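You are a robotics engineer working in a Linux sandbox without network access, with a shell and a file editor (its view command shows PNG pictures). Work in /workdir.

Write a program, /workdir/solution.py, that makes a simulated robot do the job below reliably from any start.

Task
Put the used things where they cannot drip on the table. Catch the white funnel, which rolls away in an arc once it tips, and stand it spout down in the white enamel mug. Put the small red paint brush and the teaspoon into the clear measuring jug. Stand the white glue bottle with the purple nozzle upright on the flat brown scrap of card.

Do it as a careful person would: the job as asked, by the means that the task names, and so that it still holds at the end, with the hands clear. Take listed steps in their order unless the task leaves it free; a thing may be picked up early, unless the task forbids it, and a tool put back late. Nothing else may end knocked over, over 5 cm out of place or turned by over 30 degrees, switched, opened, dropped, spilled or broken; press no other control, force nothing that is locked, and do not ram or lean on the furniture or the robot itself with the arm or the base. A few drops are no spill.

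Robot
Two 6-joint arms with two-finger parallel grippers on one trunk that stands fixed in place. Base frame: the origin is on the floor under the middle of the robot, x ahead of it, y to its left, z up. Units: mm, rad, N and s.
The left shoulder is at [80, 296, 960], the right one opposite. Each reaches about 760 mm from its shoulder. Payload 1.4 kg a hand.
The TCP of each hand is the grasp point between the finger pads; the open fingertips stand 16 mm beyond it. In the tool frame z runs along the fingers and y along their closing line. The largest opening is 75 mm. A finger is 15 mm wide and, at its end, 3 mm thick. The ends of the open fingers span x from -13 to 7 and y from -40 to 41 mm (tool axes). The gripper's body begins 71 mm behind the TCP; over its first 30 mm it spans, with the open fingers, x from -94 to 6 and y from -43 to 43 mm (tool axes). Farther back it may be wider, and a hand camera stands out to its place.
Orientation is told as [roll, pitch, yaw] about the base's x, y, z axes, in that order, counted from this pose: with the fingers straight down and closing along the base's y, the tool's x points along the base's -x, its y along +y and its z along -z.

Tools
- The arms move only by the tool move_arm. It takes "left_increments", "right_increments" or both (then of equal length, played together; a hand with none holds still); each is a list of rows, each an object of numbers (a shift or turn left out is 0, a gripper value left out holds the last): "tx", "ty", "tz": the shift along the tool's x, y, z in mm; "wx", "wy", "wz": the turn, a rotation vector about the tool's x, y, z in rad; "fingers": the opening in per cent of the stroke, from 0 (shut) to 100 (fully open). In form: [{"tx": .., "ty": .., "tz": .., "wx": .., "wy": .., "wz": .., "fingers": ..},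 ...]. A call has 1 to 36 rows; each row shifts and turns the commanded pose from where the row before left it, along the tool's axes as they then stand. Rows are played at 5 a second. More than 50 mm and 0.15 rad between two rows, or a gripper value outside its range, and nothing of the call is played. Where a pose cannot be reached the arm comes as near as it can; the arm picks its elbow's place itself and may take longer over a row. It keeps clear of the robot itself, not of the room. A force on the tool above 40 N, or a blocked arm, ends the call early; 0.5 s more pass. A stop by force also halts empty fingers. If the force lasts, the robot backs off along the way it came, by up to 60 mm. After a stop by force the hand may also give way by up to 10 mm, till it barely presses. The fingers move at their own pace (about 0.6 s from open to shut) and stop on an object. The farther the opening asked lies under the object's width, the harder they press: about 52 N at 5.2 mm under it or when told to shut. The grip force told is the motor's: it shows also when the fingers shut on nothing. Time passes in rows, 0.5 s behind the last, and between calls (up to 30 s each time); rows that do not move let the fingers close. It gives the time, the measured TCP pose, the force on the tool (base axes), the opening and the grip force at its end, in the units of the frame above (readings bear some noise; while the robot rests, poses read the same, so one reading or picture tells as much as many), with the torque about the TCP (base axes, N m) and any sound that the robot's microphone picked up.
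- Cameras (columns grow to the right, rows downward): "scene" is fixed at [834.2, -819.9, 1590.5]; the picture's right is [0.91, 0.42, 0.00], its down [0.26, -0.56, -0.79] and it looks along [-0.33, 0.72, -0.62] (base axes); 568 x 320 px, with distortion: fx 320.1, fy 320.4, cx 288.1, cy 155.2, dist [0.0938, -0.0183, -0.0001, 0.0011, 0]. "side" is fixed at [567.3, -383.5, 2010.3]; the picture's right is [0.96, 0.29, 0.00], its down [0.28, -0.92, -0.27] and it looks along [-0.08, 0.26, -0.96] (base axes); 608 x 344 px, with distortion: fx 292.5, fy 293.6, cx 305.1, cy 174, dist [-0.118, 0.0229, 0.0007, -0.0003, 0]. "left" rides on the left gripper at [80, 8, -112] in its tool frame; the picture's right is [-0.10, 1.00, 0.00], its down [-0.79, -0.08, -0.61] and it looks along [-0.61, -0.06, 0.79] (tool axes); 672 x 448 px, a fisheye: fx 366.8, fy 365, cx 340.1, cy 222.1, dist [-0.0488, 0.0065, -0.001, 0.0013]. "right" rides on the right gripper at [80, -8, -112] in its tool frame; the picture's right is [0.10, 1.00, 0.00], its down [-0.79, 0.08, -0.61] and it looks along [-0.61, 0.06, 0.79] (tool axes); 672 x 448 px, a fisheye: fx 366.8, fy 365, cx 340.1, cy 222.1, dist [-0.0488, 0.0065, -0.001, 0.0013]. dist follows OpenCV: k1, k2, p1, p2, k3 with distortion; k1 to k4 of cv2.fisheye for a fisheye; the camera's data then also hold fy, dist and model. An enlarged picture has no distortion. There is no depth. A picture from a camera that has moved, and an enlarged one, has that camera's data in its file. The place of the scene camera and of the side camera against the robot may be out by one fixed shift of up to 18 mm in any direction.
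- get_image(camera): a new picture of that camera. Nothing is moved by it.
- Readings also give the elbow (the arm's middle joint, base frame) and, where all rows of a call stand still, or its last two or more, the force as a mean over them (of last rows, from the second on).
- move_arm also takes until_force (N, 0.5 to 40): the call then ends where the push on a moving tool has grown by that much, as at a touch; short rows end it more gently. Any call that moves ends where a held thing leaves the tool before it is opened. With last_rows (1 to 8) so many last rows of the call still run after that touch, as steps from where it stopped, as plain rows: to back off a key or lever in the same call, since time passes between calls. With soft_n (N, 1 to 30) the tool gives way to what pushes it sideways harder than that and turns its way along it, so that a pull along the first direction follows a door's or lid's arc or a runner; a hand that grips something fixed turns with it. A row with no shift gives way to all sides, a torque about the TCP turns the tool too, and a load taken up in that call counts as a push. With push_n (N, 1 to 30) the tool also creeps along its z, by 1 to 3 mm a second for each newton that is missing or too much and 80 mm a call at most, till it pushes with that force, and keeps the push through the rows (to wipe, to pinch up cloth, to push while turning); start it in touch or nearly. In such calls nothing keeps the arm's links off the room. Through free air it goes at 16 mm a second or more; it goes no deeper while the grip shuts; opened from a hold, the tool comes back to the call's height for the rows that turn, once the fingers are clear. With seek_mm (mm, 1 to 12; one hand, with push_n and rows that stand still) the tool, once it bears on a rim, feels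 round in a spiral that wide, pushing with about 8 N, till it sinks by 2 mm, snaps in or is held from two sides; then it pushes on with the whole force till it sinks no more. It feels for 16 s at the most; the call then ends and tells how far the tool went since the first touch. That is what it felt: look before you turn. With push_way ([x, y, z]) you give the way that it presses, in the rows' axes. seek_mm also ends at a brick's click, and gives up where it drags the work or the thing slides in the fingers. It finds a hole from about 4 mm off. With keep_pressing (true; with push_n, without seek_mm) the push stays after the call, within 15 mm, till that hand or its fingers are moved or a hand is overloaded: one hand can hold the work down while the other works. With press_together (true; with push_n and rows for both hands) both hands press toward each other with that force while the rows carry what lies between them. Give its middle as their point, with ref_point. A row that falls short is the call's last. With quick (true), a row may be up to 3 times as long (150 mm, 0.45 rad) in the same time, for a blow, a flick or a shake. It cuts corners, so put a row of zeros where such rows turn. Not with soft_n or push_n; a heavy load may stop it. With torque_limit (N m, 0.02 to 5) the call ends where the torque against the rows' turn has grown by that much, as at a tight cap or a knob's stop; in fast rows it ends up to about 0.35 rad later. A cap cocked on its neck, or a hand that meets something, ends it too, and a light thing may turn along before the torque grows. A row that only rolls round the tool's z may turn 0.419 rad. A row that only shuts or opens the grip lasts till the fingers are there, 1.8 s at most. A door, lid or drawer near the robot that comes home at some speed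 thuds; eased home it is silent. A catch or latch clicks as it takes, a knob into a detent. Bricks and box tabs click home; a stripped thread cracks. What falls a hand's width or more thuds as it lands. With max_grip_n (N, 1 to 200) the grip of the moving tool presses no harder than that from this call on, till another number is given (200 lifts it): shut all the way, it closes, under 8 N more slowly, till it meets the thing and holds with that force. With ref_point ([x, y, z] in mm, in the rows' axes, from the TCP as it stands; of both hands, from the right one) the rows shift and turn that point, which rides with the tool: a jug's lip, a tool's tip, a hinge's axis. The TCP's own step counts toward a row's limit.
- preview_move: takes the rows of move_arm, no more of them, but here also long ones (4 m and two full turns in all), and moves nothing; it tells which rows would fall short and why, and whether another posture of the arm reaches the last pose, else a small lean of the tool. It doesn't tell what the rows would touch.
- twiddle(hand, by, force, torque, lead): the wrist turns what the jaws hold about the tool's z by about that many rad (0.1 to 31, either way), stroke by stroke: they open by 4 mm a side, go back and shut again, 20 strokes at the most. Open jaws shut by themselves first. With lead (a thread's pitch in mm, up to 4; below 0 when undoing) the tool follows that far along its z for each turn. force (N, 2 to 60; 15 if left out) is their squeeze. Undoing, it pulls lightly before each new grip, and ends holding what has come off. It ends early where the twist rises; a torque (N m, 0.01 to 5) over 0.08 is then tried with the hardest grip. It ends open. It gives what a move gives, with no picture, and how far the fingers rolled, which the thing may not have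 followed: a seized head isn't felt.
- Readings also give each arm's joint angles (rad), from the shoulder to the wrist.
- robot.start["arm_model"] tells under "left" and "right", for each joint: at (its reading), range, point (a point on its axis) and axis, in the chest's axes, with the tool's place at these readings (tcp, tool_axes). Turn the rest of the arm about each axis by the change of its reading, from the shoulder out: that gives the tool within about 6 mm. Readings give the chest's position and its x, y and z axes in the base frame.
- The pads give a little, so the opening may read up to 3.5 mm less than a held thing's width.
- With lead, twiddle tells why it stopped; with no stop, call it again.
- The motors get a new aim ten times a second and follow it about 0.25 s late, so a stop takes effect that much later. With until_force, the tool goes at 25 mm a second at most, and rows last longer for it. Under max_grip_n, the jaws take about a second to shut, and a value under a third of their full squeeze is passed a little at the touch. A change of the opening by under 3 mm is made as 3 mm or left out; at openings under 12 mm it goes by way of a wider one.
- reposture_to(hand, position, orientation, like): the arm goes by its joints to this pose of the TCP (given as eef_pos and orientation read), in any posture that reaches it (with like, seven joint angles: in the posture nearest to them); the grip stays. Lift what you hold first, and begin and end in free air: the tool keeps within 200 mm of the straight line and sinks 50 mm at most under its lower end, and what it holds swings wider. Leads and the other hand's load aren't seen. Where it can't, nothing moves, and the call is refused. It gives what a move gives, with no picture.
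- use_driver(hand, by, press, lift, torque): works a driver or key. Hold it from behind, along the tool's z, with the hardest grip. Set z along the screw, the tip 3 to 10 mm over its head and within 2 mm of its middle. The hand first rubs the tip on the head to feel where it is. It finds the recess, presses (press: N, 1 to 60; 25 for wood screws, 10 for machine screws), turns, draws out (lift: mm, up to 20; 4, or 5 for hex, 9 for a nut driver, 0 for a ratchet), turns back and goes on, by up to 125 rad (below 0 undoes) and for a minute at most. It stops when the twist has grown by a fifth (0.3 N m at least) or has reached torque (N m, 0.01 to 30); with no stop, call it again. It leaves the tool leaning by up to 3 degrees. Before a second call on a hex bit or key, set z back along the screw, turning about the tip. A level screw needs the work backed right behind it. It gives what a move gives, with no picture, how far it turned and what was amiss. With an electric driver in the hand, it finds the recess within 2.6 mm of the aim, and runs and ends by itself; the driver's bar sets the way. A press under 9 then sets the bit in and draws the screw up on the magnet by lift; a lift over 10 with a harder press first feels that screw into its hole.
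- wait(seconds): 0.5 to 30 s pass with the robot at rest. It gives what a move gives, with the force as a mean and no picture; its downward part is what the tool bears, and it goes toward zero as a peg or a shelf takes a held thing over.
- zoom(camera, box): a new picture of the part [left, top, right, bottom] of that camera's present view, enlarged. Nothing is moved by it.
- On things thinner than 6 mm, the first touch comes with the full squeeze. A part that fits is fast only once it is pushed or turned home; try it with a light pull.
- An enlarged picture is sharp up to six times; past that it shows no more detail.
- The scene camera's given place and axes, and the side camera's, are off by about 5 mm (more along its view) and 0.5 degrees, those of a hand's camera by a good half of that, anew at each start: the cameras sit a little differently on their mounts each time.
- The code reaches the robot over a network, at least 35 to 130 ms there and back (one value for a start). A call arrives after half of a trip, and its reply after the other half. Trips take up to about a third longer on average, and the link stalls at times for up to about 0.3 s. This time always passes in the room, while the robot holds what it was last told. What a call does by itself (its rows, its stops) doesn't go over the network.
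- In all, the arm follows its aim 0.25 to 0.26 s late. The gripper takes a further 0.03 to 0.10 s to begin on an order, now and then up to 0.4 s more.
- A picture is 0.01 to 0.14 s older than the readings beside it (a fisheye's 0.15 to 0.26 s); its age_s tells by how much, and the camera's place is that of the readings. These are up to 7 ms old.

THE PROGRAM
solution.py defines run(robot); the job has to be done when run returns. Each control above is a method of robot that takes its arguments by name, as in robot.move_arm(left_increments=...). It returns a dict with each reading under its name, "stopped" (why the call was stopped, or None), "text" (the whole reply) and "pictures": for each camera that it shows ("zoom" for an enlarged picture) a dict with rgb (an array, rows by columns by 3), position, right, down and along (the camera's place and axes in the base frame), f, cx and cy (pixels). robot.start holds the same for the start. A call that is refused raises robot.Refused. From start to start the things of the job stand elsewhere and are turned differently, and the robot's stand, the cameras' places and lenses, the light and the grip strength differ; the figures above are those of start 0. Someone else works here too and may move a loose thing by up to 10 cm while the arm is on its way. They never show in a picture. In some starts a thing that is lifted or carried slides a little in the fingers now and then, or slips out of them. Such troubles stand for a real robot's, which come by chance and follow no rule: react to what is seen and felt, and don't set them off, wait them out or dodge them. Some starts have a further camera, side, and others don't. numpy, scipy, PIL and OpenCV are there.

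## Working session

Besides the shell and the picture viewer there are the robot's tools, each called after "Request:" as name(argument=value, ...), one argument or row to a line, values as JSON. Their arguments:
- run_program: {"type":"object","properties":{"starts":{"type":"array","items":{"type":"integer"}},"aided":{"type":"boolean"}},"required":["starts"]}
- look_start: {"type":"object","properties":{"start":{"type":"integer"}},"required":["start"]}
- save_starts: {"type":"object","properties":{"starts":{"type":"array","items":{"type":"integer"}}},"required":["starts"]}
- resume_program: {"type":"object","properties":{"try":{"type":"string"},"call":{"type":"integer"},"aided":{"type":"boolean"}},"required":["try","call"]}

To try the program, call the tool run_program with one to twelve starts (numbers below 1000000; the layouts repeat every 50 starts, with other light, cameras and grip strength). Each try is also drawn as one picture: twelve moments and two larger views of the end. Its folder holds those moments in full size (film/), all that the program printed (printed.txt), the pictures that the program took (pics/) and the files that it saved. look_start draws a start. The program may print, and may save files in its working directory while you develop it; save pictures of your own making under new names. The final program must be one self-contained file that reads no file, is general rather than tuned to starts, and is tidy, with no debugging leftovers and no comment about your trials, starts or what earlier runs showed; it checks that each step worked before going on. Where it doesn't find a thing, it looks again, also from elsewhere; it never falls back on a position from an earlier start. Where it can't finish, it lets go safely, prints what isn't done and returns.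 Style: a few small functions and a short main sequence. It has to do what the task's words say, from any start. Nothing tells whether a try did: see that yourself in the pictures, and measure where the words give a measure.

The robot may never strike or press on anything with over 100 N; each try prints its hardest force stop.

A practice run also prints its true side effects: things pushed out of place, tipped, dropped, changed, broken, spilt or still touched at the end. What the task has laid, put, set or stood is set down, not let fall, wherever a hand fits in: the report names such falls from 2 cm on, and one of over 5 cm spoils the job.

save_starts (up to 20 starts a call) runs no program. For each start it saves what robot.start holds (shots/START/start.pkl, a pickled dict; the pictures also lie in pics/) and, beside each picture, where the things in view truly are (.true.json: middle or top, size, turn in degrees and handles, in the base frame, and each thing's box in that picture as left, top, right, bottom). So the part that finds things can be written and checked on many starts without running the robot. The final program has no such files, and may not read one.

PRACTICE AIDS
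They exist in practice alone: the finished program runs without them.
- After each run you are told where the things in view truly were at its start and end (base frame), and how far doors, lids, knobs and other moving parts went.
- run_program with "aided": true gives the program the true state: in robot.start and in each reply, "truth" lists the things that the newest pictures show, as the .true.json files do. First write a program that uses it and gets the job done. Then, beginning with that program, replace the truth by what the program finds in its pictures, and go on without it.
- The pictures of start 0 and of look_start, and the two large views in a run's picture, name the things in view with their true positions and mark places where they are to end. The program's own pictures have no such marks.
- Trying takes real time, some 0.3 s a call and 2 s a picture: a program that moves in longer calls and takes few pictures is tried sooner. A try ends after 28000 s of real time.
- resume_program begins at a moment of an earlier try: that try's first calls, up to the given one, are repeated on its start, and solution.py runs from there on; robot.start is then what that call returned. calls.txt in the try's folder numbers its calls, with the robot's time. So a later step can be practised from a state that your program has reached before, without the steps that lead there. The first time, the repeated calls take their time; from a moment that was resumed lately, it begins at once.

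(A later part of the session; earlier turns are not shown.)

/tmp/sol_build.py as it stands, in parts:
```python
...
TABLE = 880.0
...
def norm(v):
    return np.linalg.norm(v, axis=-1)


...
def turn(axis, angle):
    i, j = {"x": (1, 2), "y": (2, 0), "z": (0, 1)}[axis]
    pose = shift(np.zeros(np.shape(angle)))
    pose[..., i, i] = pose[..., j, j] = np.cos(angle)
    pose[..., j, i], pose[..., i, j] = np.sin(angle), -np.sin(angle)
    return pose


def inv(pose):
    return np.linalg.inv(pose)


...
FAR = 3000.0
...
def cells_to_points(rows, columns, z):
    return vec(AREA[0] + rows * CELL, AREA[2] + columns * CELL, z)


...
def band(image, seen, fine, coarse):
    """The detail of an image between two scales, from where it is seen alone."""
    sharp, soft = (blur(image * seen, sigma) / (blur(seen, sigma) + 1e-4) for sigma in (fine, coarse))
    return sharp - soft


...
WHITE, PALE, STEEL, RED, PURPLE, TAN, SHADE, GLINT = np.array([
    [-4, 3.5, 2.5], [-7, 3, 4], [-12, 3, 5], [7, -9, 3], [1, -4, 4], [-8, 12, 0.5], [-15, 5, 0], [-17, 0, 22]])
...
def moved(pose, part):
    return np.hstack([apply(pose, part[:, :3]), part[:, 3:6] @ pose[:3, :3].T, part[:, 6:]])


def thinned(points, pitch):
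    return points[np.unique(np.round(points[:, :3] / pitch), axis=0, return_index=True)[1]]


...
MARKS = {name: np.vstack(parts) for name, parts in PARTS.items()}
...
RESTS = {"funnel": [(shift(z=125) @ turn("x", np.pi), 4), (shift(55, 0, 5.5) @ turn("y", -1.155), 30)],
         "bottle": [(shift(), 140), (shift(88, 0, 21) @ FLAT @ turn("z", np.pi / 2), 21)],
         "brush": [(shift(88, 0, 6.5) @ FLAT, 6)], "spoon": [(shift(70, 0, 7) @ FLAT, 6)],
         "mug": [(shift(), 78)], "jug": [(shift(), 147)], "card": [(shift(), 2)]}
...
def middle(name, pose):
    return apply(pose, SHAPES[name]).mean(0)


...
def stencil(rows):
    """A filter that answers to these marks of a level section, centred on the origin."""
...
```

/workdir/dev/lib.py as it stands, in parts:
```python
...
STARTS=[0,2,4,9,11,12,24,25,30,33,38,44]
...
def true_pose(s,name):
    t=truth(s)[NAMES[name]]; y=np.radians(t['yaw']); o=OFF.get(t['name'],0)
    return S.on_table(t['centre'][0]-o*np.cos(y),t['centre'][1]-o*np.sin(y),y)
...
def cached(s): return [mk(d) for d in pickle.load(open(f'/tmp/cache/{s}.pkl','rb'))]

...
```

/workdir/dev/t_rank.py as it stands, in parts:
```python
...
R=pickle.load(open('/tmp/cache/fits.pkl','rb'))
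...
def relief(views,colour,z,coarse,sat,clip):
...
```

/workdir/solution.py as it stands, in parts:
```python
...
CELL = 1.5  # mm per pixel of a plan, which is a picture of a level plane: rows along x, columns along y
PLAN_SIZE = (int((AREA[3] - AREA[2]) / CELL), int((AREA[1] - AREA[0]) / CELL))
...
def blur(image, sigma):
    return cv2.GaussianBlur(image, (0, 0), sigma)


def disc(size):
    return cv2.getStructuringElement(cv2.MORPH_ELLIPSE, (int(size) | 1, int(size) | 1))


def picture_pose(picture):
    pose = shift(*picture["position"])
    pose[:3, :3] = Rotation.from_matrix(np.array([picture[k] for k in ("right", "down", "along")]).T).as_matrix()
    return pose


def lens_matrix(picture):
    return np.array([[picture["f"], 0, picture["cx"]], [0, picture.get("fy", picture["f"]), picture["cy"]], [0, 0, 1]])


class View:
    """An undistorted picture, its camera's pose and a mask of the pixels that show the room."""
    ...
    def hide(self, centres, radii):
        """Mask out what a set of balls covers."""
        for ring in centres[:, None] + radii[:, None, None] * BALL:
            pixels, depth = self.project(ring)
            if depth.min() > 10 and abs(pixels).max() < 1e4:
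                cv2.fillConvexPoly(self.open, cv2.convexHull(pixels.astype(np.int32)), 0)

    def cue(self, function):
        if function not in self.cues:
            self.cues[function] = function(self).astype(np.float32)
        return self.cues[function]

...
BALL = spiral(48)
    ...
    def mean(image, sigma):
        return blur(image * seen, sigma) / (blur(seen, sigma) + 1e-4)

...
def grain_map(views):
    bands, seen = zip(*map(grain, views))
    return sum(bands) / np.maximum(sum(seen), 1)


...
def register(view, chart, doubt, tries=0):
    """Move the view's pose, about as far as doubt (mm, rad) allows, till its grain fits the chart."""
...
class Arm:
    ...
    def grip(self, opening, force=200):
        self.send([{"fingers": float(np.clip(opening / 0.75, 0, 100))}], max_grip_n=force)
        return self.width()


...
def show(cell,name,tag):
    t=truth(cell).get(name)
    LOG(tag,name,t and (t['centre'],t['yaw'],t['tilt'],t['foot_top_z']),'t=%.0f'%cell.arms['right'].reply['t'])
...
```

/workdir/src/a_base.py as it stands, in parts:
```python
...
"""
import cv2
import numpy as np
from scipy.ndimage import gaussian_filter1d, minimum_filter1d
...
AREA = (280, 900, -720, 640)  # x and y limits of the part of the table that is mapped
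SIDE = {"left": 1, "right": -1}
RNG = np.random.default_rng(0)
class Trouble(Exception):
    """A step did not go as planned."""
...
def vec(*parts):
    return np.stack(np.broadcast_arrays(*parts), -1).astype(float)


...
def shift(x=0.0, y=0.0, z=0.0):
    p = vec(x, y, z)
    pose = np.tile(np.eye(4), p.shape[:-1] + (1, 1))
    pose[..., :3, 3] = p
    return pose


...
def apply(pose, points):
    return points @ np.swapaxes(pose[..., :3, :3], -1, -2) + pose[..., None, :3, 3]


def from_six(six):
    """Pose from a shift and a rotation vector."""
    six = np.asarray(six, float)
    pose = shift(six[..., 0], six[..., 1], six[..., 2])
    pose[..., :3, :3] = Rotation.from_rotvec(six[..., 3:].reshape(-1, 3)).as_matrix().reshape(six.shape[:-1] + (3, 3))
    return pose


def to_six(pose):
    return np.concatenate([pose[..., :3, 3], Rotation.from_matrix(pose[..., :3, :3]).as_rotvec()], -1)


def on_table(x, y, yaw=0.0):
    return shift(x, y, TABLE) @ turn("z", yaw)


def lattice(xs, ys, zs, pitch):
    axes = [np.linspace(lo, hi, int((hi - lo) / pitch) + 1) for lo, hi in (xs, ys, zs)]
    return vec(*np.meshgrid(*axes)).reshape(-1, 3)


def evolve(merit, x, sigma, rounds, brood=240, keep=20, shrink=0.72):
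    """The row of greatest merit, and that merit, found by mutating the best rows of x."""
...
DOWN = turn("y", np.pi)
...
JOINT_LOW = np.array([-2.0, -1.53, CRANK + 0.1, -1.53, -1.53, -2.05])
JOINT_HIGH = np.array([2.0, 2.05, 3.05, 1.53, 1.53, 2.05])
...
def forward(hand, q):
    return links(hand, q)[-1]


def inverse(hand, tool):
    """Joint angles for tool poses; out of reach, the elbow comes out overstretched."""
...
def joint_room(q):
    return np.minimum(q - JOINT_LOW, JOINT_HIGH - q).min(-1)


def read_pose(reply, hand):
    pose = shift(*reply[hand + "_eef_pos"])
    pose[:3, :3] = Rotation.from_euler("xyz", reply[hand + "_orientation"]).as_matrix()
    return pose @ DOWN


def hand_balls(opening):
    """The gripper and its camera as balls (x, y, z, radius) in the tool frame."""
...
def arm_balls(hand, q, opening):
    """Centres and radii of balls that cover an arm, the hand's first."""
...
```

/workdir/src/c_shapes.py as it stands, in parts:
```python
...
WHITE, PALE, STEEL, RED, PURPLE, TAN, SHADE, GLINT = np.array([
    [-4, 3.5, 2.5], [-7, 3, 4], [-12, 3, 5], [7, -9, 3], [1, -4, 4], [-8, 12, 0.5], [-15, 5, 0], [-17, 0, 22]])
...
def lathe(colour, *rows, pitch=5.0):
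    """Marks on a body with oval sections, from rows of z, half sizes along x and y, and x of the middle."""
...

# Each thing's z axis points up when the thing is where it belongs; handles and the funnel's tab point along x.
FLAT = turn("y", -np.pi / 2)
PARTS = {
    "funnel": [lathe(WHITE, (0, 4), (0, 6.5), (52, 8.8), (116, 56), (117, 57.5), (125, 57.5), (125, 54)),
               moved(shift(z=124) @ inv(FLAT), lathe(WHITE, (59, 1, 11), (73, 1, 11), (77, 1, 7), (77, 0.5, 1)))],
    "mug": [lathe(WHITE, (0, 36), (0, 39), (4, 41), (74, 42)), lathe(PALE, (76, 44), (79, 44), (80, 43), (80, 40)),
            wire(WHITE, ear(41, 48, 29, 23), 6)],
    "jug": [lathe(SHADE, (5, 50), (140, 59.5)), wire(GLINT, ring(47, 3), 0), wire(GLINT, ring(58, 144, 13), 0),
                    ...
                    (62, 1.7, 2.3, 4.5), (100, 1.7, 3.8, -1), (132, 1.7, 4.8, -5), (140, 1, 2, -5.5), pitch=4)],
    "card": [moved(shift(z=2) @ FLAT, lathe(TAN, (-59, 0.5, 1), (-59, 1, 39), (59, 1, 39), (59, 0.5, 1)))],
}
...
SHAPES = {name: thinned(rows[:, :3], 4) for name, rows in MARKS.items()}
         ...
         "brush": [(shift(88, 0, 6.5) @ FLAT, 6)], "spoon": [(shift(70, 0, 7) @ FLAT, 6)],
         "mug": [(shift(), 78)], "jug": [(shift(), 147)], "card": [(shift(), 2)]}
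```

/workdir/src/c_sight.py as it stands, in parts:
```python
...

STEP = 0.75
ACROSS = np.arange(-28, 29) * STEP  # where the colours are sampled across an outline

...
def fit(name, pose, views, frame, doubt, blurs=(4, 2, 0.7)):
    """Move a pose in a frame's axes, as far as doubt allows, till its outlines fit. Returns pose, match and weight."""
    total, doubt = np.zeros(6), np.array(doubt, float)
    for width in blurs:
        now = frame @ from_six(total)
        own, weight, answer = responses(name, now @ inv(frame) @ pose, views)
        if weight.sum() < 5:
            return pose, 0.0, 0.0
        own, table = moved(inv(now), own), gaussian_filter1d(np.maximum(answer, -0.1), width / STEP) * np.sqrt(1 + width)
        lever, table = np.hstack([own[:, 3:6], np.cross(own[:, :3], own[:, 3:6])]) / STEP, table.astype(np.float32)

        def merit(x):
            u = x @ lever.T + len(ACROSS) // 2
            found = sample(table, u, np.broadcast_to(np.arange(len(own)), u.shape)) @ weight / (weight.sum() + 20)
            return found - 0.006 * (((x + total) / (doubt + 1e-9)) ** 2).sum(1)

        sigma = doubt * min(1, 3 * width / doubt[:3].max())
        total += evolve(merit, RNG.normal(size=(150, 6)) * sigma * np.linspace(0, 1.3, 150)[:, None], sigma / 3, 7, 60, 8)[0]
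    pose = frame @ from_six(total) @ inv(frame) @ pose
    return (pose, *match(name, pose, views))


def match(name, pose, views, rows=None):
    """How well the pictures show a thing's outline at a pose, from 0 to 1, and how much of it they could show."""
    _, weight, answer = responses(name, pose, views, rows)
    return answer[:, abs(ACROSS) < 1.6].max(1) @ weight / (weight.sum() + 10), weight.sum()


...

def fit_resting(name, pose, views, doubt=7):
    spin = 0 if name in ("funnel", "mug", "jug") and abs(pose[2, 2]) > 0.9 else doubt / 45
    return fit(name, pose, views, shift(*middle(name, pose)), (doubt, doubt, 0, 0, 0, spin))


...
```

View /tmp/a.png

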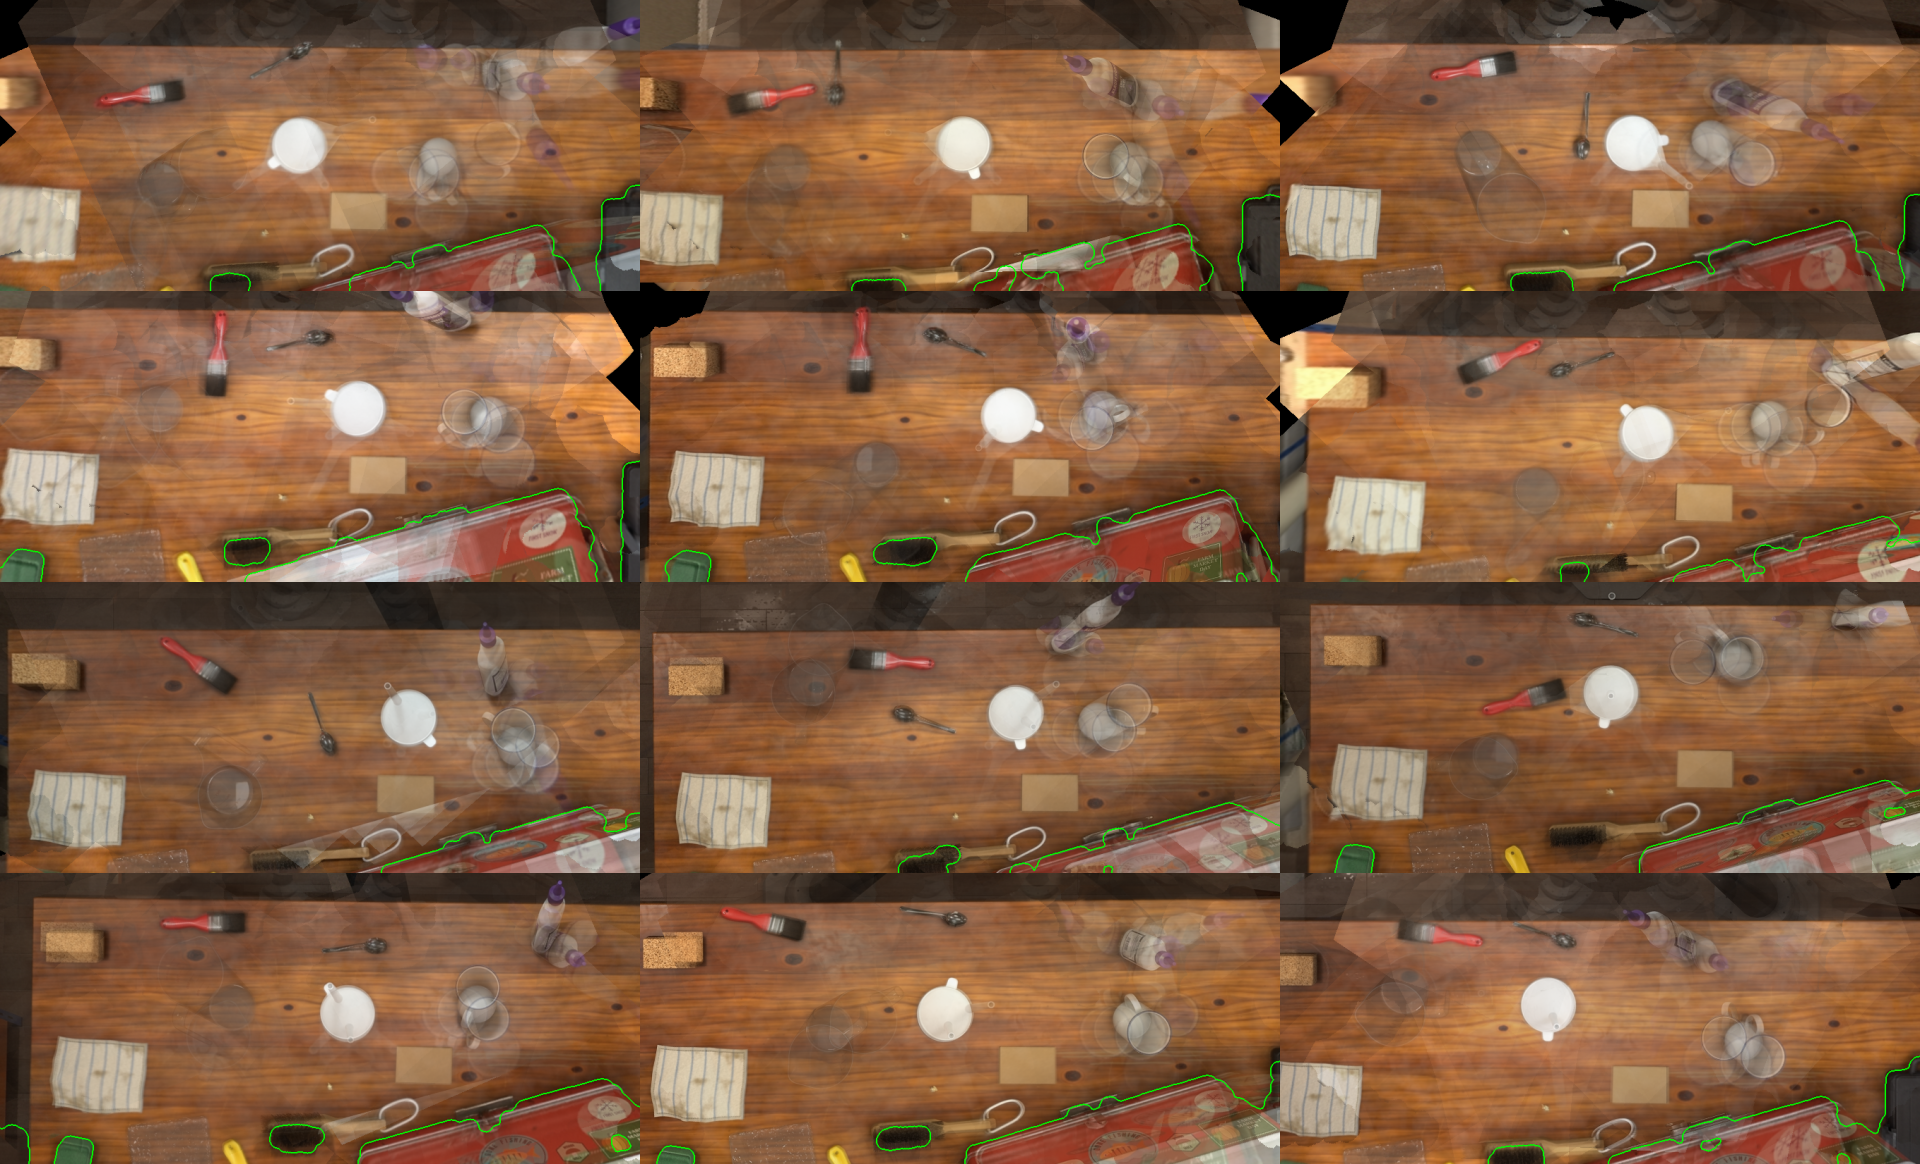

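```bash
cd /workdir/dev; python - <<'E'
s=open('t_rank.py').read()
a=s.index('    o=[]\n')
s=s[:a]+'''    o=[]
    for par in ((6,0.5,0),(14,1,0),(14,2,0),(14,2,1)):
      o.append('|')
      for name in ('spoon',):
        rest,height=RESTS[name][0]
        rows=moved(rest,MARKS[name]); rows=thinned(rows[(abs(rows[:,2]-height)<6)&(abs(rows[:,5])<0.35)]*[1,1,0,*[1]*7],3)
        im=relief(V,STEEL,TABLE+height,*par)
        G=[(rows[:,4]*a>0)&((rows[:,0]-22)*b>0) for a in (1,-1) for b in (1,-1)]
        A=np.array([[cv2.filter2D(im,-1,stencil(moved(turn('z',y),rows[g])))/g.sum() for g in G] for y in np.arange(48)*np.pi/24])
        c=(R[s][name]@inv(rest))[:2,3]; rr,cc=np.mgrid[:im.shape[0],:im.shape[1]]; P=cells_to_points(rr,cc,0)[...,:2]; d=norm(P-c)
        for best in (A.sum(1).max(0),np.minimum(A[:,0]+A[:,1],A[:,2]+A[:,3]).max(0),A.min(1).max(0)):
            f=np.where((d>60)&ok,best,0); k=np.unravel_index(f.argmax(),f.shape)
            o.append('%.2f'%(best[d<8].max()/f.max())+('b' if norm(P[k]-middle('brush',R[s]['brush'])[:2])<100 else 'e' if P[k][0]<385 else ' '))
    print(s,*o,flush=True)
'''
open('t_rank2.py','w').write(s)
E
export OMP_NUM_THREADS=1 OPENBLAS_NUM_THREADS=1; (python t_rank2.py 0 scene,left,right > /tmp/o0.txt 2>&1 & python t_rank2.py 1 side,scene,left,right > /tmp/o1.txt 2>&1; wait); cat /tmp/o0.txt /tmp/o1.txt
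```

```text
0 | 0.89b 0.91b 0.93  | 0.92b 1.09b 1.34  | 0.88b 1.08b 1.63b | 1.03e 1.27b 1.54 
4 | 0.85e 0.91b 1.13b | 0.81e 0.80b 1.22b | 0.81e 0.94b 1.32b | 0.87e 1.06b 1.58 
11 | 0.92b 0.83b 1.25b | 0.84b 0.67b 1.16b | 0.87b 0.75b 1.35b | 1.09b 0.91b 1.65b
24 | 1.30e 1.39e 1.50  | 1.10b 1.16b 1.20  | 1.11b 1.20b 1.43  | 1.16e 1.25b 1.50 
30 | 1.18b 1.34  1.35  | 0.90b 0.92b 0.99b | 0.95b 1.06b 1.28b | 1.04e 1.08b 1.51 
38 | 1.30b 1.56b 1.79b | 1.19b 1.40b 2.23  | 1.27b 1.48b 2.33b | 1.33e 1.58b 2.80 
2 | 1.19b 1.21b 1.75b | 1.08b 1.06b 1.46b | 1.19b 1.21b 1.90b | 1.49e 1.67b 2.59 
9 | 1.31b 1.41b 1.32  | 1.04b 1.05b 1.47  | 1.12b 1.18b 1.50  | 1.49  1.49b 1.85 
12 | 1.36e 1.42b 1.66  | 1.11b 1.12b 1.45  | 1.22b 1.20b 1.96  | 1.31e 1.29e 2.21 
25 | 1.10b 1.03b 1.05b | 0.93b 0.69b 1.22b | 0.97b 0.80b 1.25b | 1.35  1.22  1.56 
33 | 1.08b 1.08b 1.20  | 1.05b 1.24b 1.01  | 1.04b 1.22b 1.26  | 1.34e 1.34b 1.30 
44 | 1.23  1.30e 1.24e | 1.33b 1.12b 1.24e | 1.29b 1.15b 1.19e | 1.42e 1.34  1.18e
```

```bash
cd /workdir; cp -r src /tmp/src_old; python - <<'E'
p='src/c_shapes.py'; s=open(p).read()
s=s.replace('''    "card": [moved(shift(z=2) @ FLAT, lathe(TAN, (-59, 0.5, 1), (-59, 1, 39), (59, 1, 39), (59, 0.5, 1)))],''','''    "card": [lathe(TAN, (0, 0.5, 1), (0, 1, 39), (118, 1, 39), (118, 0.5, 1))],''')
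s=s.replace('"card": [(shift(), 2)]}','"card": [(shift(59, 0, 2) @ FLAT, 2)]}')
s=s.replace('''# Each thing's z axis points up when the thing is where it belongs; handles and the funnel's tab point along x.''','''# Each thing's z is its long axis, pointing up when it stands; handles and the funnel's tab point along x.''')
open(p,'w').write(s)

p='src/c_sight.py'; s=open(p).read()
s=s.replace('''STEP = 0.75
''','''Fit = namedtuple("Fit", "match pose")
SURE, SEEN = 0.5, 0.38  # matches that need no second thought, and that count as found at all
STEP = 0.75
''')
s=s.replace('till its outlines fit. Returns pose, match and weight."""','till its outlines fit the views."""')
s=s.replace('            return pose, 0.0, 0.0\n','            return Fit(0.0, pose)\n')
s=s.replace('    return (pose, *match(name, pose, views))','    return Fit(match(name, pose, views), pose)')
s=s.replace(''', from 0 to 1, and how much of it they could show."""''',''', from 0 to 1."""''').replace(' @ weight / (weight.sum() + 10), weight.sum()',' @ weight / (weight.sum() + 10)')
a=s.index('def fit_resting')
s=s[:a]+'''def best(fits):
    return max(fits, key=lambda found: found[0])


def upright(pose):
    return abs(pose[2, 2]) > 0.97


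def fit_resting(name, pose, views):
    for doubt in (9, 3):
        spin = 0 if upright(pose) and name != "bottle" else doubt / 45
        found = fit(name, pose, views, shift(*middle(name, pose)), (doubt, doubt, 0, 0, 0, spin))
        pose = found.pose
    return found


def best_spin(name, pose, views):
    """An upright thing turned so that its last part, the one that isn't round, fits best."""
    poses = pose @ turn("z", np.arange(36) * np.pi / 18)
    scores = [match(name, p, views, PARTS[name][-1]) for p in poses]
    return poses[gaussian_filter1d(scores, 0.7, mode="wrap").argmax()]


def relief(views, colour, z):
    """The views' common picture of the level plane at height z: what stands out there in a colour."""
    total, weights = np.zeros(PLAN_SIZE[::-1], np.float32), 1
    for view in views:
        weight = view.weight(z)
        if weight.any():
            tone = view.plan(view.cue(logs) @ colour.astype(np.float32), z)
            detail = band(np.maximum(tone, np.median(tone[weight > 0]) - 1), weight, 1, 12)
            total, weights = total + weight * detail / (1.5 + abs(detail)), weights + weight
    return total / weights


def stencil(rows):
    """A filter that answers to these marks of a level section, centred on the origin."""
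    image = np.zeros((141, 141), np.float32)
    for offset, edge, line in ((-2.5, 1, -1), (0, 0, 2), (2.5, -1, -1)):
        place = np.round((rows[:, :2] + offset * (1 + rows[:, 9:]) * rows[:, 3:5]) / CELL).astype(int) + 70
        np.add.at(image, tuple(place.T), np.where(rows[:, 9] > 0, line, edge) / len(rows))
    return blur(image, 1)


def seeds(name, rest, height, views, free, count=3):
    """Likely poses of a thing that rests in one way on the free cells; each quarter of its section has to show."""
    rows = moved(rest, MARKS[name])
    rows = thinned(rows[(abs(rows[:, 2] - height) < 6) & (abs(rows[:, 5]) < 0.35)] * [1, 1, 0, *[1] * 7], 3)
    quarters = [rows[(rows[:, 4] * side > 0) & ((rows[:, 0] - np.median(rows[:, 0])) * end > 0)]
                for side in (-1, 1) for end in (-1, 1)]
    images = {tuple(colour): relief(views, colour, TABLE + height) for colour in np.unique(rows[:, 6:9], axis=0)}

    def answer(part):
        return sum(cv2.filter2D(image, -1, stencil(part[(part[:, 6:9] == colour).all(1)])) * (part[:, 6:9] == colour).all(1).mean()
                   for colour, image in images.items() if (part[:, 6:9] == colour).all(1).any())

    yaws = np.arange(1 if upright(rest) else 48) * np.pi / 24
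    scores = np.array([np.min([answer(moved(turn("z", yaw), part)) for part in quarters], 0) for yaw in yaws])
    peaks = np.where(free, scores.max(0), -1)
    for _ in range(count):
        row, column = np.unravel_index(peaks.argmax(), peaks.shape)
        cv2.circle(peaks, (int(column), int(row)), 20, -1, -1)
        pose = on_table(*cells_to_points(row, column, 0)[:2], yaws[scores[:, row, column].argmax()]) @ rest
        yield best_spin(name, pose, views) if upright(pose) else pose


def search(name, views, free):
    """The best fit of a thing anywhere on the free cells of the table."""
    found = Fit(0.0, None)
    for rest, height in RESTS[name]:
        if found.match < SURE:
            found = best([found] + [fit_resting(name, pose, views) for pose in seeds(name, rest, height, views, free)])
    return found


def built_up(views):
    """Cells taken by large things that stand along the back of the table."""
    covered = (sum(view.weight() * (0.55 - view.plan(view.cue(wood))) for view in views) > 0).astype(np.uint8)
    covered = cv2.morphologyEx(cv2.morphologyEx(covered, cv2.MORPH_CLOSE, disc(9)), cv2.MORPH_OPEN, disc(25))
    labels = cv2.connectedComponents(covered)[1]
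    behind = np.isin(labels, labels[-30:][covered[-30:] > 0]).astype(np.uint8)
    return cv2.erode(cv2.dilate(behind, disc(75)), disc(55)) > 0
'''
open(p,'w').write(s)

p='src/a_base.py'; s=open(p).read()
s=s.replace('import cv2\n','from collections import namedtuple\n\nimport cv2\n')
s=s.replace('''def on_table(''','''def gap(a, b):
    """How far apart two poses are: mm, with a turn counted at 100 mm from the axis."""
    six = to_six(inv(a) @ b)
    return max(norm(six[:3]), 100 * norm(six[3:]))


def on_table(''')
open(p,'w').write(s)
E
cat > src/d_motion.py <<'E'


# ---------------------------------------------------------------- moving

ROBOT_BODY = np.vstack([lattice((0, 150), (-220, 220), (900, 900), 20), lattice((-30, 50), (-40, 40), (900, 1700), 25)])


def between(a, b, share):
    """Poses on the straight way from a to b."""
    return a @ from_six(np.multiply.outer(share, to_six(inv(a) @ b)))


class Arm:
    """One arm with its calibration, its commanded pose and what it holds."""

    def __init__(self, robot, hand):
        self.robot, self.hand, self.reply = robot, hand, robot.start
        self.command = read_pose(robot.start, hand)
        self.offset, self.trim = np.zeros(6), shift()
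        self.mount = self.given_mount = inv(self.command) @ picture_pose(robot.start["pictures"][hand])
        self.thing = self.hold = self.grip = None  # the held thing, the tool's pose in its frame, the kind of grip

    def read_joints(self):
        return inverse(self.hand, read_pose(self.reply, self.hand))

    def joints(self):
        return self.read_joints() + self.offset

    def aimed_joints(self):
        return inverse(self.hand, self.command) + self.offset

    def pose(self):
        return self.trim @ forward(self.hand, self.joints())

    def width(self):
        return self.reply[self.hand + "_grip_width"]

    def balls(self, q=None, opening=None):
        return arm_balls(self.hand, self.joints() if q is None else q, self.width() if opening is None else opening)

    def send(self, rows):
        self.reply = self.robot.move_arm(**{self.hand + "_increments": rows})
        stopped = self.reply["stopped"] or next((key for key in self.reply if "out of reach" in key), None)
        if stopped:
            self.command = read_pose(self.reply, self.hand)
            raise Trouble(f"the {self.hand} arm stopped: {stopped}")

    def play(self, way, speed):
        """Follow way(share), which gives joint angles, with a soft start and end."""
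        for count in range(3, 400):
            share = np.linspace(0, 1, count + 1)
            poses = forward(self.hand, way(share ** 2 * (3 - 2 * share)) - self.offset)
            poses[0] = self.command
            steps = to_six(inv(poses[:-1]) @ poses[1:])
            if norm(steps[1:, :3]).max() < speed / 5 and norm(steps[1:, 3:]).max() < min(0.13, speed / 1400):
                break
        rows = [dict(zip(("tx", "ty", "tz", "wx", "wy", "wz"), step.tolist())) for step in steps]
        for first in range(0, count, 36):
            self.command = poses[min(first + 36, count)]
            self.send(rows[first:first + 36])

    def swing(self, goal, speed=200):
        """Move by the joints, keeping up what the command leads by to bear a load."""
        start, self.trim = self.aimed_joints(), shift()
        goal = np.clip(goal + (start - self.joints()) * (self.thing == "bottle"), JOINT_LOW, JOINT_HIGH)
        self.play(lambda share: start + np.outer(share, goal - start), speed)

    def slide(self, aim, speed=60):
        """Move the commanded pose on a straight line, to that of these joint angles."""
        start, goal = forward(self.hand, np.array([self.aimed_joints(), aim]))
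        self.play(lambda share: np.clip(inverse(self.hand, between(start, goal, share)), JOINT_LOW, JOINT_HIGH), speed)

    def solve(self, pose):
        return inverse(self.hand, inv(self.trim) @ pose)

    def reach(self, goal, speed=60, nudges=4):
        """Slide to a pose, then take out the error that friction and load leave."""
        error = np.inf
        for _ in range(1 + nudges):
            self.slide(self.aimed_joints() + self.solve(goal) - self.joints(), speed)
            before, error = error, gap(self.pose(), goal)
            if error < 1.7:
                return
            if error > max(12, 0.85 * before):
                self.slide(self.joints())
                raise Trouble(f"something is in the way of the {self.hand} arm")

    def fingers(self, opening):
        self.send([{"fingers": float(np.clip(opening / 0.75, 0, 100))}])

    def holding(self):
        return self.grip.width[0] < self.width() < self.grip.width[1]


class Space:
    """Free space for one arm among a cloud of obstacle points."""

    def __init__(self, arm, cloud, opening=None):
        self.arm, self.tree, self.opening = arm, cKDTree(np.vstack([cloud, ROBOT_BODY]), 32), opening
        self.load = apply(inv(arm.hold), thinned(SHAPES[arm.thing], 11)) if arm.thing else np.zeros((0, 3))

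    def gaps(self, centres, radii, limit=45):
        return np.minimum(self.tree.query(centres, distance_upper_bound=limit + np.max(radii))[0] - radii, limit)

    def hand_room(self, q, touching=0, limit=45):
        """Least gap of the arm from obstacles and table; so many of its first balls may touch the table."""
        centres, radii = self.arm.balls(q, self.opening)
        centres, radii = centres[..., :-2, :], radii[:-2]
        gaps = [self.gaps(centres[..., part, :], radii[part], limit).min(-1) for part in (radii < 12, radii >= 12)]
        return np.min(gaps + [(centres[..., 2] - TABLE - radii)[..., touching:].min(-1)], 0)

    def room(self, q):
        """Least gap of the arm and of what it holds."""
        load = apply(forward(self.arm.hand, q), self.load)
        return np.minimum(self.hand_room(q), np.minimum(self.gaps(load, 2), load[..., 2] - TABLE).min(-1, initial=99))

    def route(self, goal):
        """Joint waypoints from where the arm is to goal; only near these two may the way be tight."""
        start = self.arm.joints()
        ends = np.array([start, goal])
        tight = self.room(ends) - 4

        def clear(a, b):
            q = np.linspace(a, b, int(abs(b - a).max() / 0.035) + 3)
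            least = np.minimum(need, (tight + need * norm(q[:, None] - ends)).min(1))
            return (self.room(q[2::4]) >= least[2::4]).all() and (self.room(q) >= least).all()

        for need, spread in ((35, 0.25), (25, 0.45), (12, 0.6)):
            if clear(start, goal):
                return [goal]
            vias = start + RNG.uniform(-0.1, 1.1, (300, 1)) * (goal - start) + RNG.normal(size=(300, 6)) * spread
            vias = vias[(joint_room(vias) > 0.05) & (self.room(vias) > need + 5)]
            firsts, lasts = [], []
            for via in vias[np.argsort(norm(vias - start) + norm(vias - goal))[:60]]:
                out, home = clear(start, via), clear(goal, via)
                if out and home:
                    return [via, goal]
                firsts, lasts = firsts + [via] * int(out), lasts + [via] * int(home)
            for a, b in product(firsts[:8], lasts[:8]):
                if clear(a, b):
                    return [a, b, goal]
        raise Trouble(f"no clear way for the {self.arm.hand} arm")
E
sed -i 's/^from collections import namedtuple$/from collections import namedtuple\nfrom itertools import product/' src/a_base.py
cat > src/e_cell.py <<'E'


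# ---------------------------------------------------------------- the work cell

PARKED = np.array([-0.25, -0.75, 1.85, 1.2, 0, 0])  # joint angles of the right arm; the left mirrors them
SURVEY = np.array([[0.67, 0.15, 1.27, 1.41, -0.45, -1.88], [-0.24, 0.49, 0.72, 1.4, 0.34, -1.83],
                   [0.37, 0.1, 1.1, 1.44, -0.12, 0.38], [-0.19, 0.21, 1.33, 0.93, 0.41, 1.87],
                   [-0.56, 0.52, 0.93, 1.09, 0.67, 1.85]])
UNSEEN = np.vstack([lattice((330, 660), (-700, 700), (1055, 1055), 20), lattice((660, 660), (-700, 700), (1055, 1260), 20)])
WORK_AREA = lattice((340, 800), (-620, 560), (TABLE, TABLE + 140), 35)
HOME = {"funnel": "mug", "brush": "jug", "spoon": "jug", "bottle": "card"}


def mirrored(hand, q):
    return q * np.where([True, False, False, False, True, True], -SIDE[hand], 1)


class Cell:
    """The arms, the cameras and what is known about the things on the table."""

    def __init__(self, robot):
        self.robot = robot
        self.arms = {hand: Arm(robot, hand) for hand in SIDE}
        self.fixed = {name: picture_pose(robot.start["pictures"][name])
                      for name in ("side", "scene") if name in robot.start["pictures"]}
        self.chart, self.built, self.fixtures = None, None, UNSEEN
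        self.things, self.done = {}, set()

    def other(self, arm):
        return self.arms["left" if arm.hand == "right" else "right"]

    def where(self, name):
        holder = next((arm for arm in self.arms.values() if arm.thing == name), None)
        return holder.pose() @ inv(holder.hold) if holder else self.things[name]

    def cloud(self, arm, carried=None):
        """Obstacle points for an arm: as things are, or as they will be once it carries a thing alone."""
        other = self.other(arm)
        centres, radii = other.balls(mirrored(other.hand, PARKED) if carried else None)
        skin = (centres[:, None] + radii[:, None, None] * BALL).reshape(-1, 3)
        things = np.vstack([self.fixtures] + [apply(self.where(name), SHAPES[name])
                                              for name in self.things if name not in (carried, arm.thing, "card")])
        floors = [norm(things - self.things[name][:3, 3]) < 50 for name in ("mug", "jug") if name in self.things]
        return np.vstack([things[~(np.any(floors, 0) & (things[:, 2] < TABLE + 8) & (carried is not None))], skin])

    def travel(self, arm, goal):
        for q in Space(arm, self.cloud(arm)).route(goal):
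            arm.swing(q)

    def park(self, arm):
        if abs(arm.joints() - mirrored(arm.hand, PARKED)).max() > 0.2:
            self.travel(arm, mirrored(arm.hand, PARKED))

    def masked(self, view):
        for arm in self.arms.values():
            centres, radii = arm.balls()
            if view.camera == arm.hand:
                own = hand_balls(arm.width())
                own = own[own[:, 2] > -100]
                view.hide(apply(view.pose @ inv(arm.mount), own[:, :3]), own[:, 3] + 2.5)
            else:
                view.hide(centres, radii + 7)
        return view

    def hand_view(self, arm):
        arm.reply = self.robot.wait(seconds=0.5)
        view = View(self.robot.get_image(camera=arm.hand)["pictures"][arm.hand], arm.hand, arm.pose() @ arm.mount)
        view.joints = arm.read_joints()
        return self.masked(view)

    def fixed_views(self, points):
        """Enlarged pictures from the fixed cameras that together show the points."""
        views = []
        for name, pose in self.fixed.items():
            picture = self.robot.start["pictures"][name]
            full, local = np.array(picture["rgb"].shape[1::-1]), apply(inv(pose), points)
            pixels = cv2.projectPoints(local, np.zeros(3), np.zeros(3), lens_matrix(picture),
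                                       np.array(picture.get("dist", np.zeros(5)), float))[0][:, 0]
            pixels = pixels[((pixels > 0) & (pixels < full)).all(1) & (norm(local[:, :2]) < 1.4 * local[:, 2])]
            if not len(pixels):
                continue
            size = full / np.clip(np.median(norm(local)) / picture["f"] / 1.15, 1.5, 5)
            low, span = pixels.min(0), np.ptp(pixels, axis=0) + 1
            counts = np.ceil(span / size / 0.97)
            for tile in np.unique((pixels - low) // (span / counts), axis=0):
                corner = np.clip(low + (tile + 0.5) * span / counts - size / 2, 0, full - size)
                zoom = self.robot.zoom(camera=name, box=np.r_[corner, corner + size].tolist())["pictures"]["zoom"]
                views.append(self.masked(View(zoom, name, pose)))
        return views

    def look(self, points=WORK_AREA):
        """New views from all cameras, the hands' first. A hand view that fits the chart trims its arm."""
        views = [self.hand_view(arm) for arm in self.arms.values()]
        for arm, view in zip(self.arms.values(), views):
            before = view.pose
            view.charted = register([view], self.chart, (5, 0.015), 600)
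            arm.trim = view.pose @ inv(before) @ arm.trim
        return views + self.fixed_views(points)

    def raise_arms(self):
        for arm in self.arms.values():
            pose = arm.pose()
            arm.slide(arm.solve(shift(z=max(1015 - pose[2, 3], 0)) @ pose), 150)
            arm.swing(np.r_[arm.joints()[0], PARKED[1:]])
            arm.swing(mirrored(arm.hand, PARKED))

    def tour(self):
        """Hand views from all over the table."""
        views = []
        for arm in self.arms.values():
            for q in SURVEY:
                self.travel(arm, mirrored(arm.hand, q))
                views.append(self.hand_view(arm))
            self.park(arm)
        return views

    def calibrate(self, fixed, views):
        """Bring all cameras and both arms into agreement on the wood grain, as one fixed camera sees it."""
        main, *others = self.fixed
        for doubt, tries in (((10, 0.05), 4000), ((3, 0.008), 200), (None, 0)):
            self.chart = grain_map([view for view in fixed if view.camera == main])[0]
            if not tries:
                break
            sightings = [view for view in views if register([view], self.chart, doubt, tries)]
            if any(sum(view.camera == hand for view in sightings) < 2 for hand in SIDE):
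                raise Trouble("the hand cameras could not be calibrated")
            self.fixed[main] = calibrate(self.arms, sightings, self.fixed[main], (doubt[0], 0.008 if tries > 200 else 0.002))
            for view in fixed + views:
                arm = self.arms.get(view.camera)
                view.pose = forward(arm.hand, view.joints + arm.offset) @ arm.mount if arm else self.fixed[view.camera]
        for name in others:
            tiles = [view for view in fixed if view.camera == name]
            if tiles and register(tiles, self.chart, (8, 0.01), 600):
                self.fixed[name] = tiles[0].pose

    def survey(self):
        """Look over the table from all sides, calibrate at the first time, and find what isn't in its place yet."""
        fixed, views = self.fixed_views(WORK_AREA), self.tour()
        if self.built is None:
            self.calibrate(fixed, views)
            self.built = built_up(fixed + views)
        for view in views:
            register([view], self.chart, (3, 0.008), 200)
        for name in self.loose():
            self.locate(name, fixed + views)
        rows, columns = np.nonzero(self.built[::6, ::6] & ~(cv2.erode(self.built.astype(np.uint8), disc(15))[::6, ::6] > 0))
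        self.fixtures = np.vstack([cells_to_points(6 * rows, 6 * columns, z) for z in np.arange(TABLE, TABLE + 370, 10)])

    def loose(self):
        """The things that are still to be moved or to take something up."""
        open_jobs = [name for name in HOME if name not in self.done]
        return [name for name in PARTS if name in open_jobs or any(HOME[job] == name for job in open_jobs)]

    def free_cells(self, name):
        """Where on the table the middle of a thing could be."""
        taken = self.built.astype(np.uint8)
        for other in set(self.things) - {name, "card"}:
            points = apply(self.things[other], SHAPES[other])
            cells = (points[points[:, 2] < TABLE + 40, 1::-1] - [AREA[2], AREA[0]]) / CELL
            if len(cells):
                cv2.fillConvexPoly(taken, cv2.convexHull(cells.astype(np.int32)), 1)
        taken[:20] = taken[-40:] = 1
        return cv2.dilate(taken, disc(17)) == 0

    def locate(self, name, views):
        """Find a thing on the table: where it was, or else anywhere. What stands in it moves along."""
        old = self.things.get(name)
        found = Fit(0.0, None) if old is None else fit_resting(name, old, views)
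        if found.match < SURE:
            other = search(name, views, self.free_cells(name))
            found = other if other.match > found.match + 0.03 else found
        if found.match < SEEN:
            raise Trouble(f"the {name} is not to be seen")
        if old is not None and upright(found.pose) and gap(found.pose, old) > 8:
            found = fit_resting(name, best_spin(name, found.pose, views), views)
        self.things[name] = found.pose
        for content in self.done:
            if HOME[content] == name:
                self.things[content] = found.pose @ inv(old) @ self.things[content]
E
cat > src/g_plans.py <<'E'


# ---------------------------------------------------------------- grips, goals and plans

BACK = shift(z=-55)  # from a grip to where the approach begins and the retreat ends
LIFT = shift(-12, 0, 50)
FINGER_BALLS = 24
ANY = (-np.pi, np.pi)

# hold: the tool's pose in the thing's frame; down and above: the thing's poses in the goal's frame
Plan = namedtuple("Plan", "merit arm name grip goal hold down above")


class Family:
    """Poses with their costs, made from parameters that lie between limits."""

    def __init__(self, make, *limits, **facts):
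        self.make, (self.low, self.high) = make, np.reshape(limits, (-1, 2)).T
        self.__dict__.update(facts)

    def __call__(self, shares):
        return self.make(*(self.low + np.clip(shares, 0, 1) * (self.high - self.low)).T)


def across(height, azimuth, lean, flip):
    """A pinch across the thing's axis; at lean 0 the fingers point down that axis."""
    return shift(z=height) @ turn("z", azimuth) @ turn("y", lean) @ DOWN @ turn("z", np.pi * (flip > 0))


def by_handle(height, side, lean, flip):
    return across(height, side, lean, flip), 30 * abs(side) + 3 * abs(lean - 1.4)


def by_spout(height, azimuth, lean, flip):
    return across(height, azimuth, lean, flip), 3 * abs(lean - 2.1)


def by_rim(azimuth, swing, flip):
    wall = turn("z", azimuth) @ shift(52.5, 0, 113) @ turn("y", 0.45) @ turn("x", swing)
    return wall @ DOWN @ turn("z", np.pi / 2 * np.sign(flip)), 8 * abs(swing)


def by_body(height, lean, flip):
    return across(height, 0, lean, flip), 0.1 * height - 8


def by_cap(azimuth, lean, flip):
    return across(141, azimuth, lean, flip), 6


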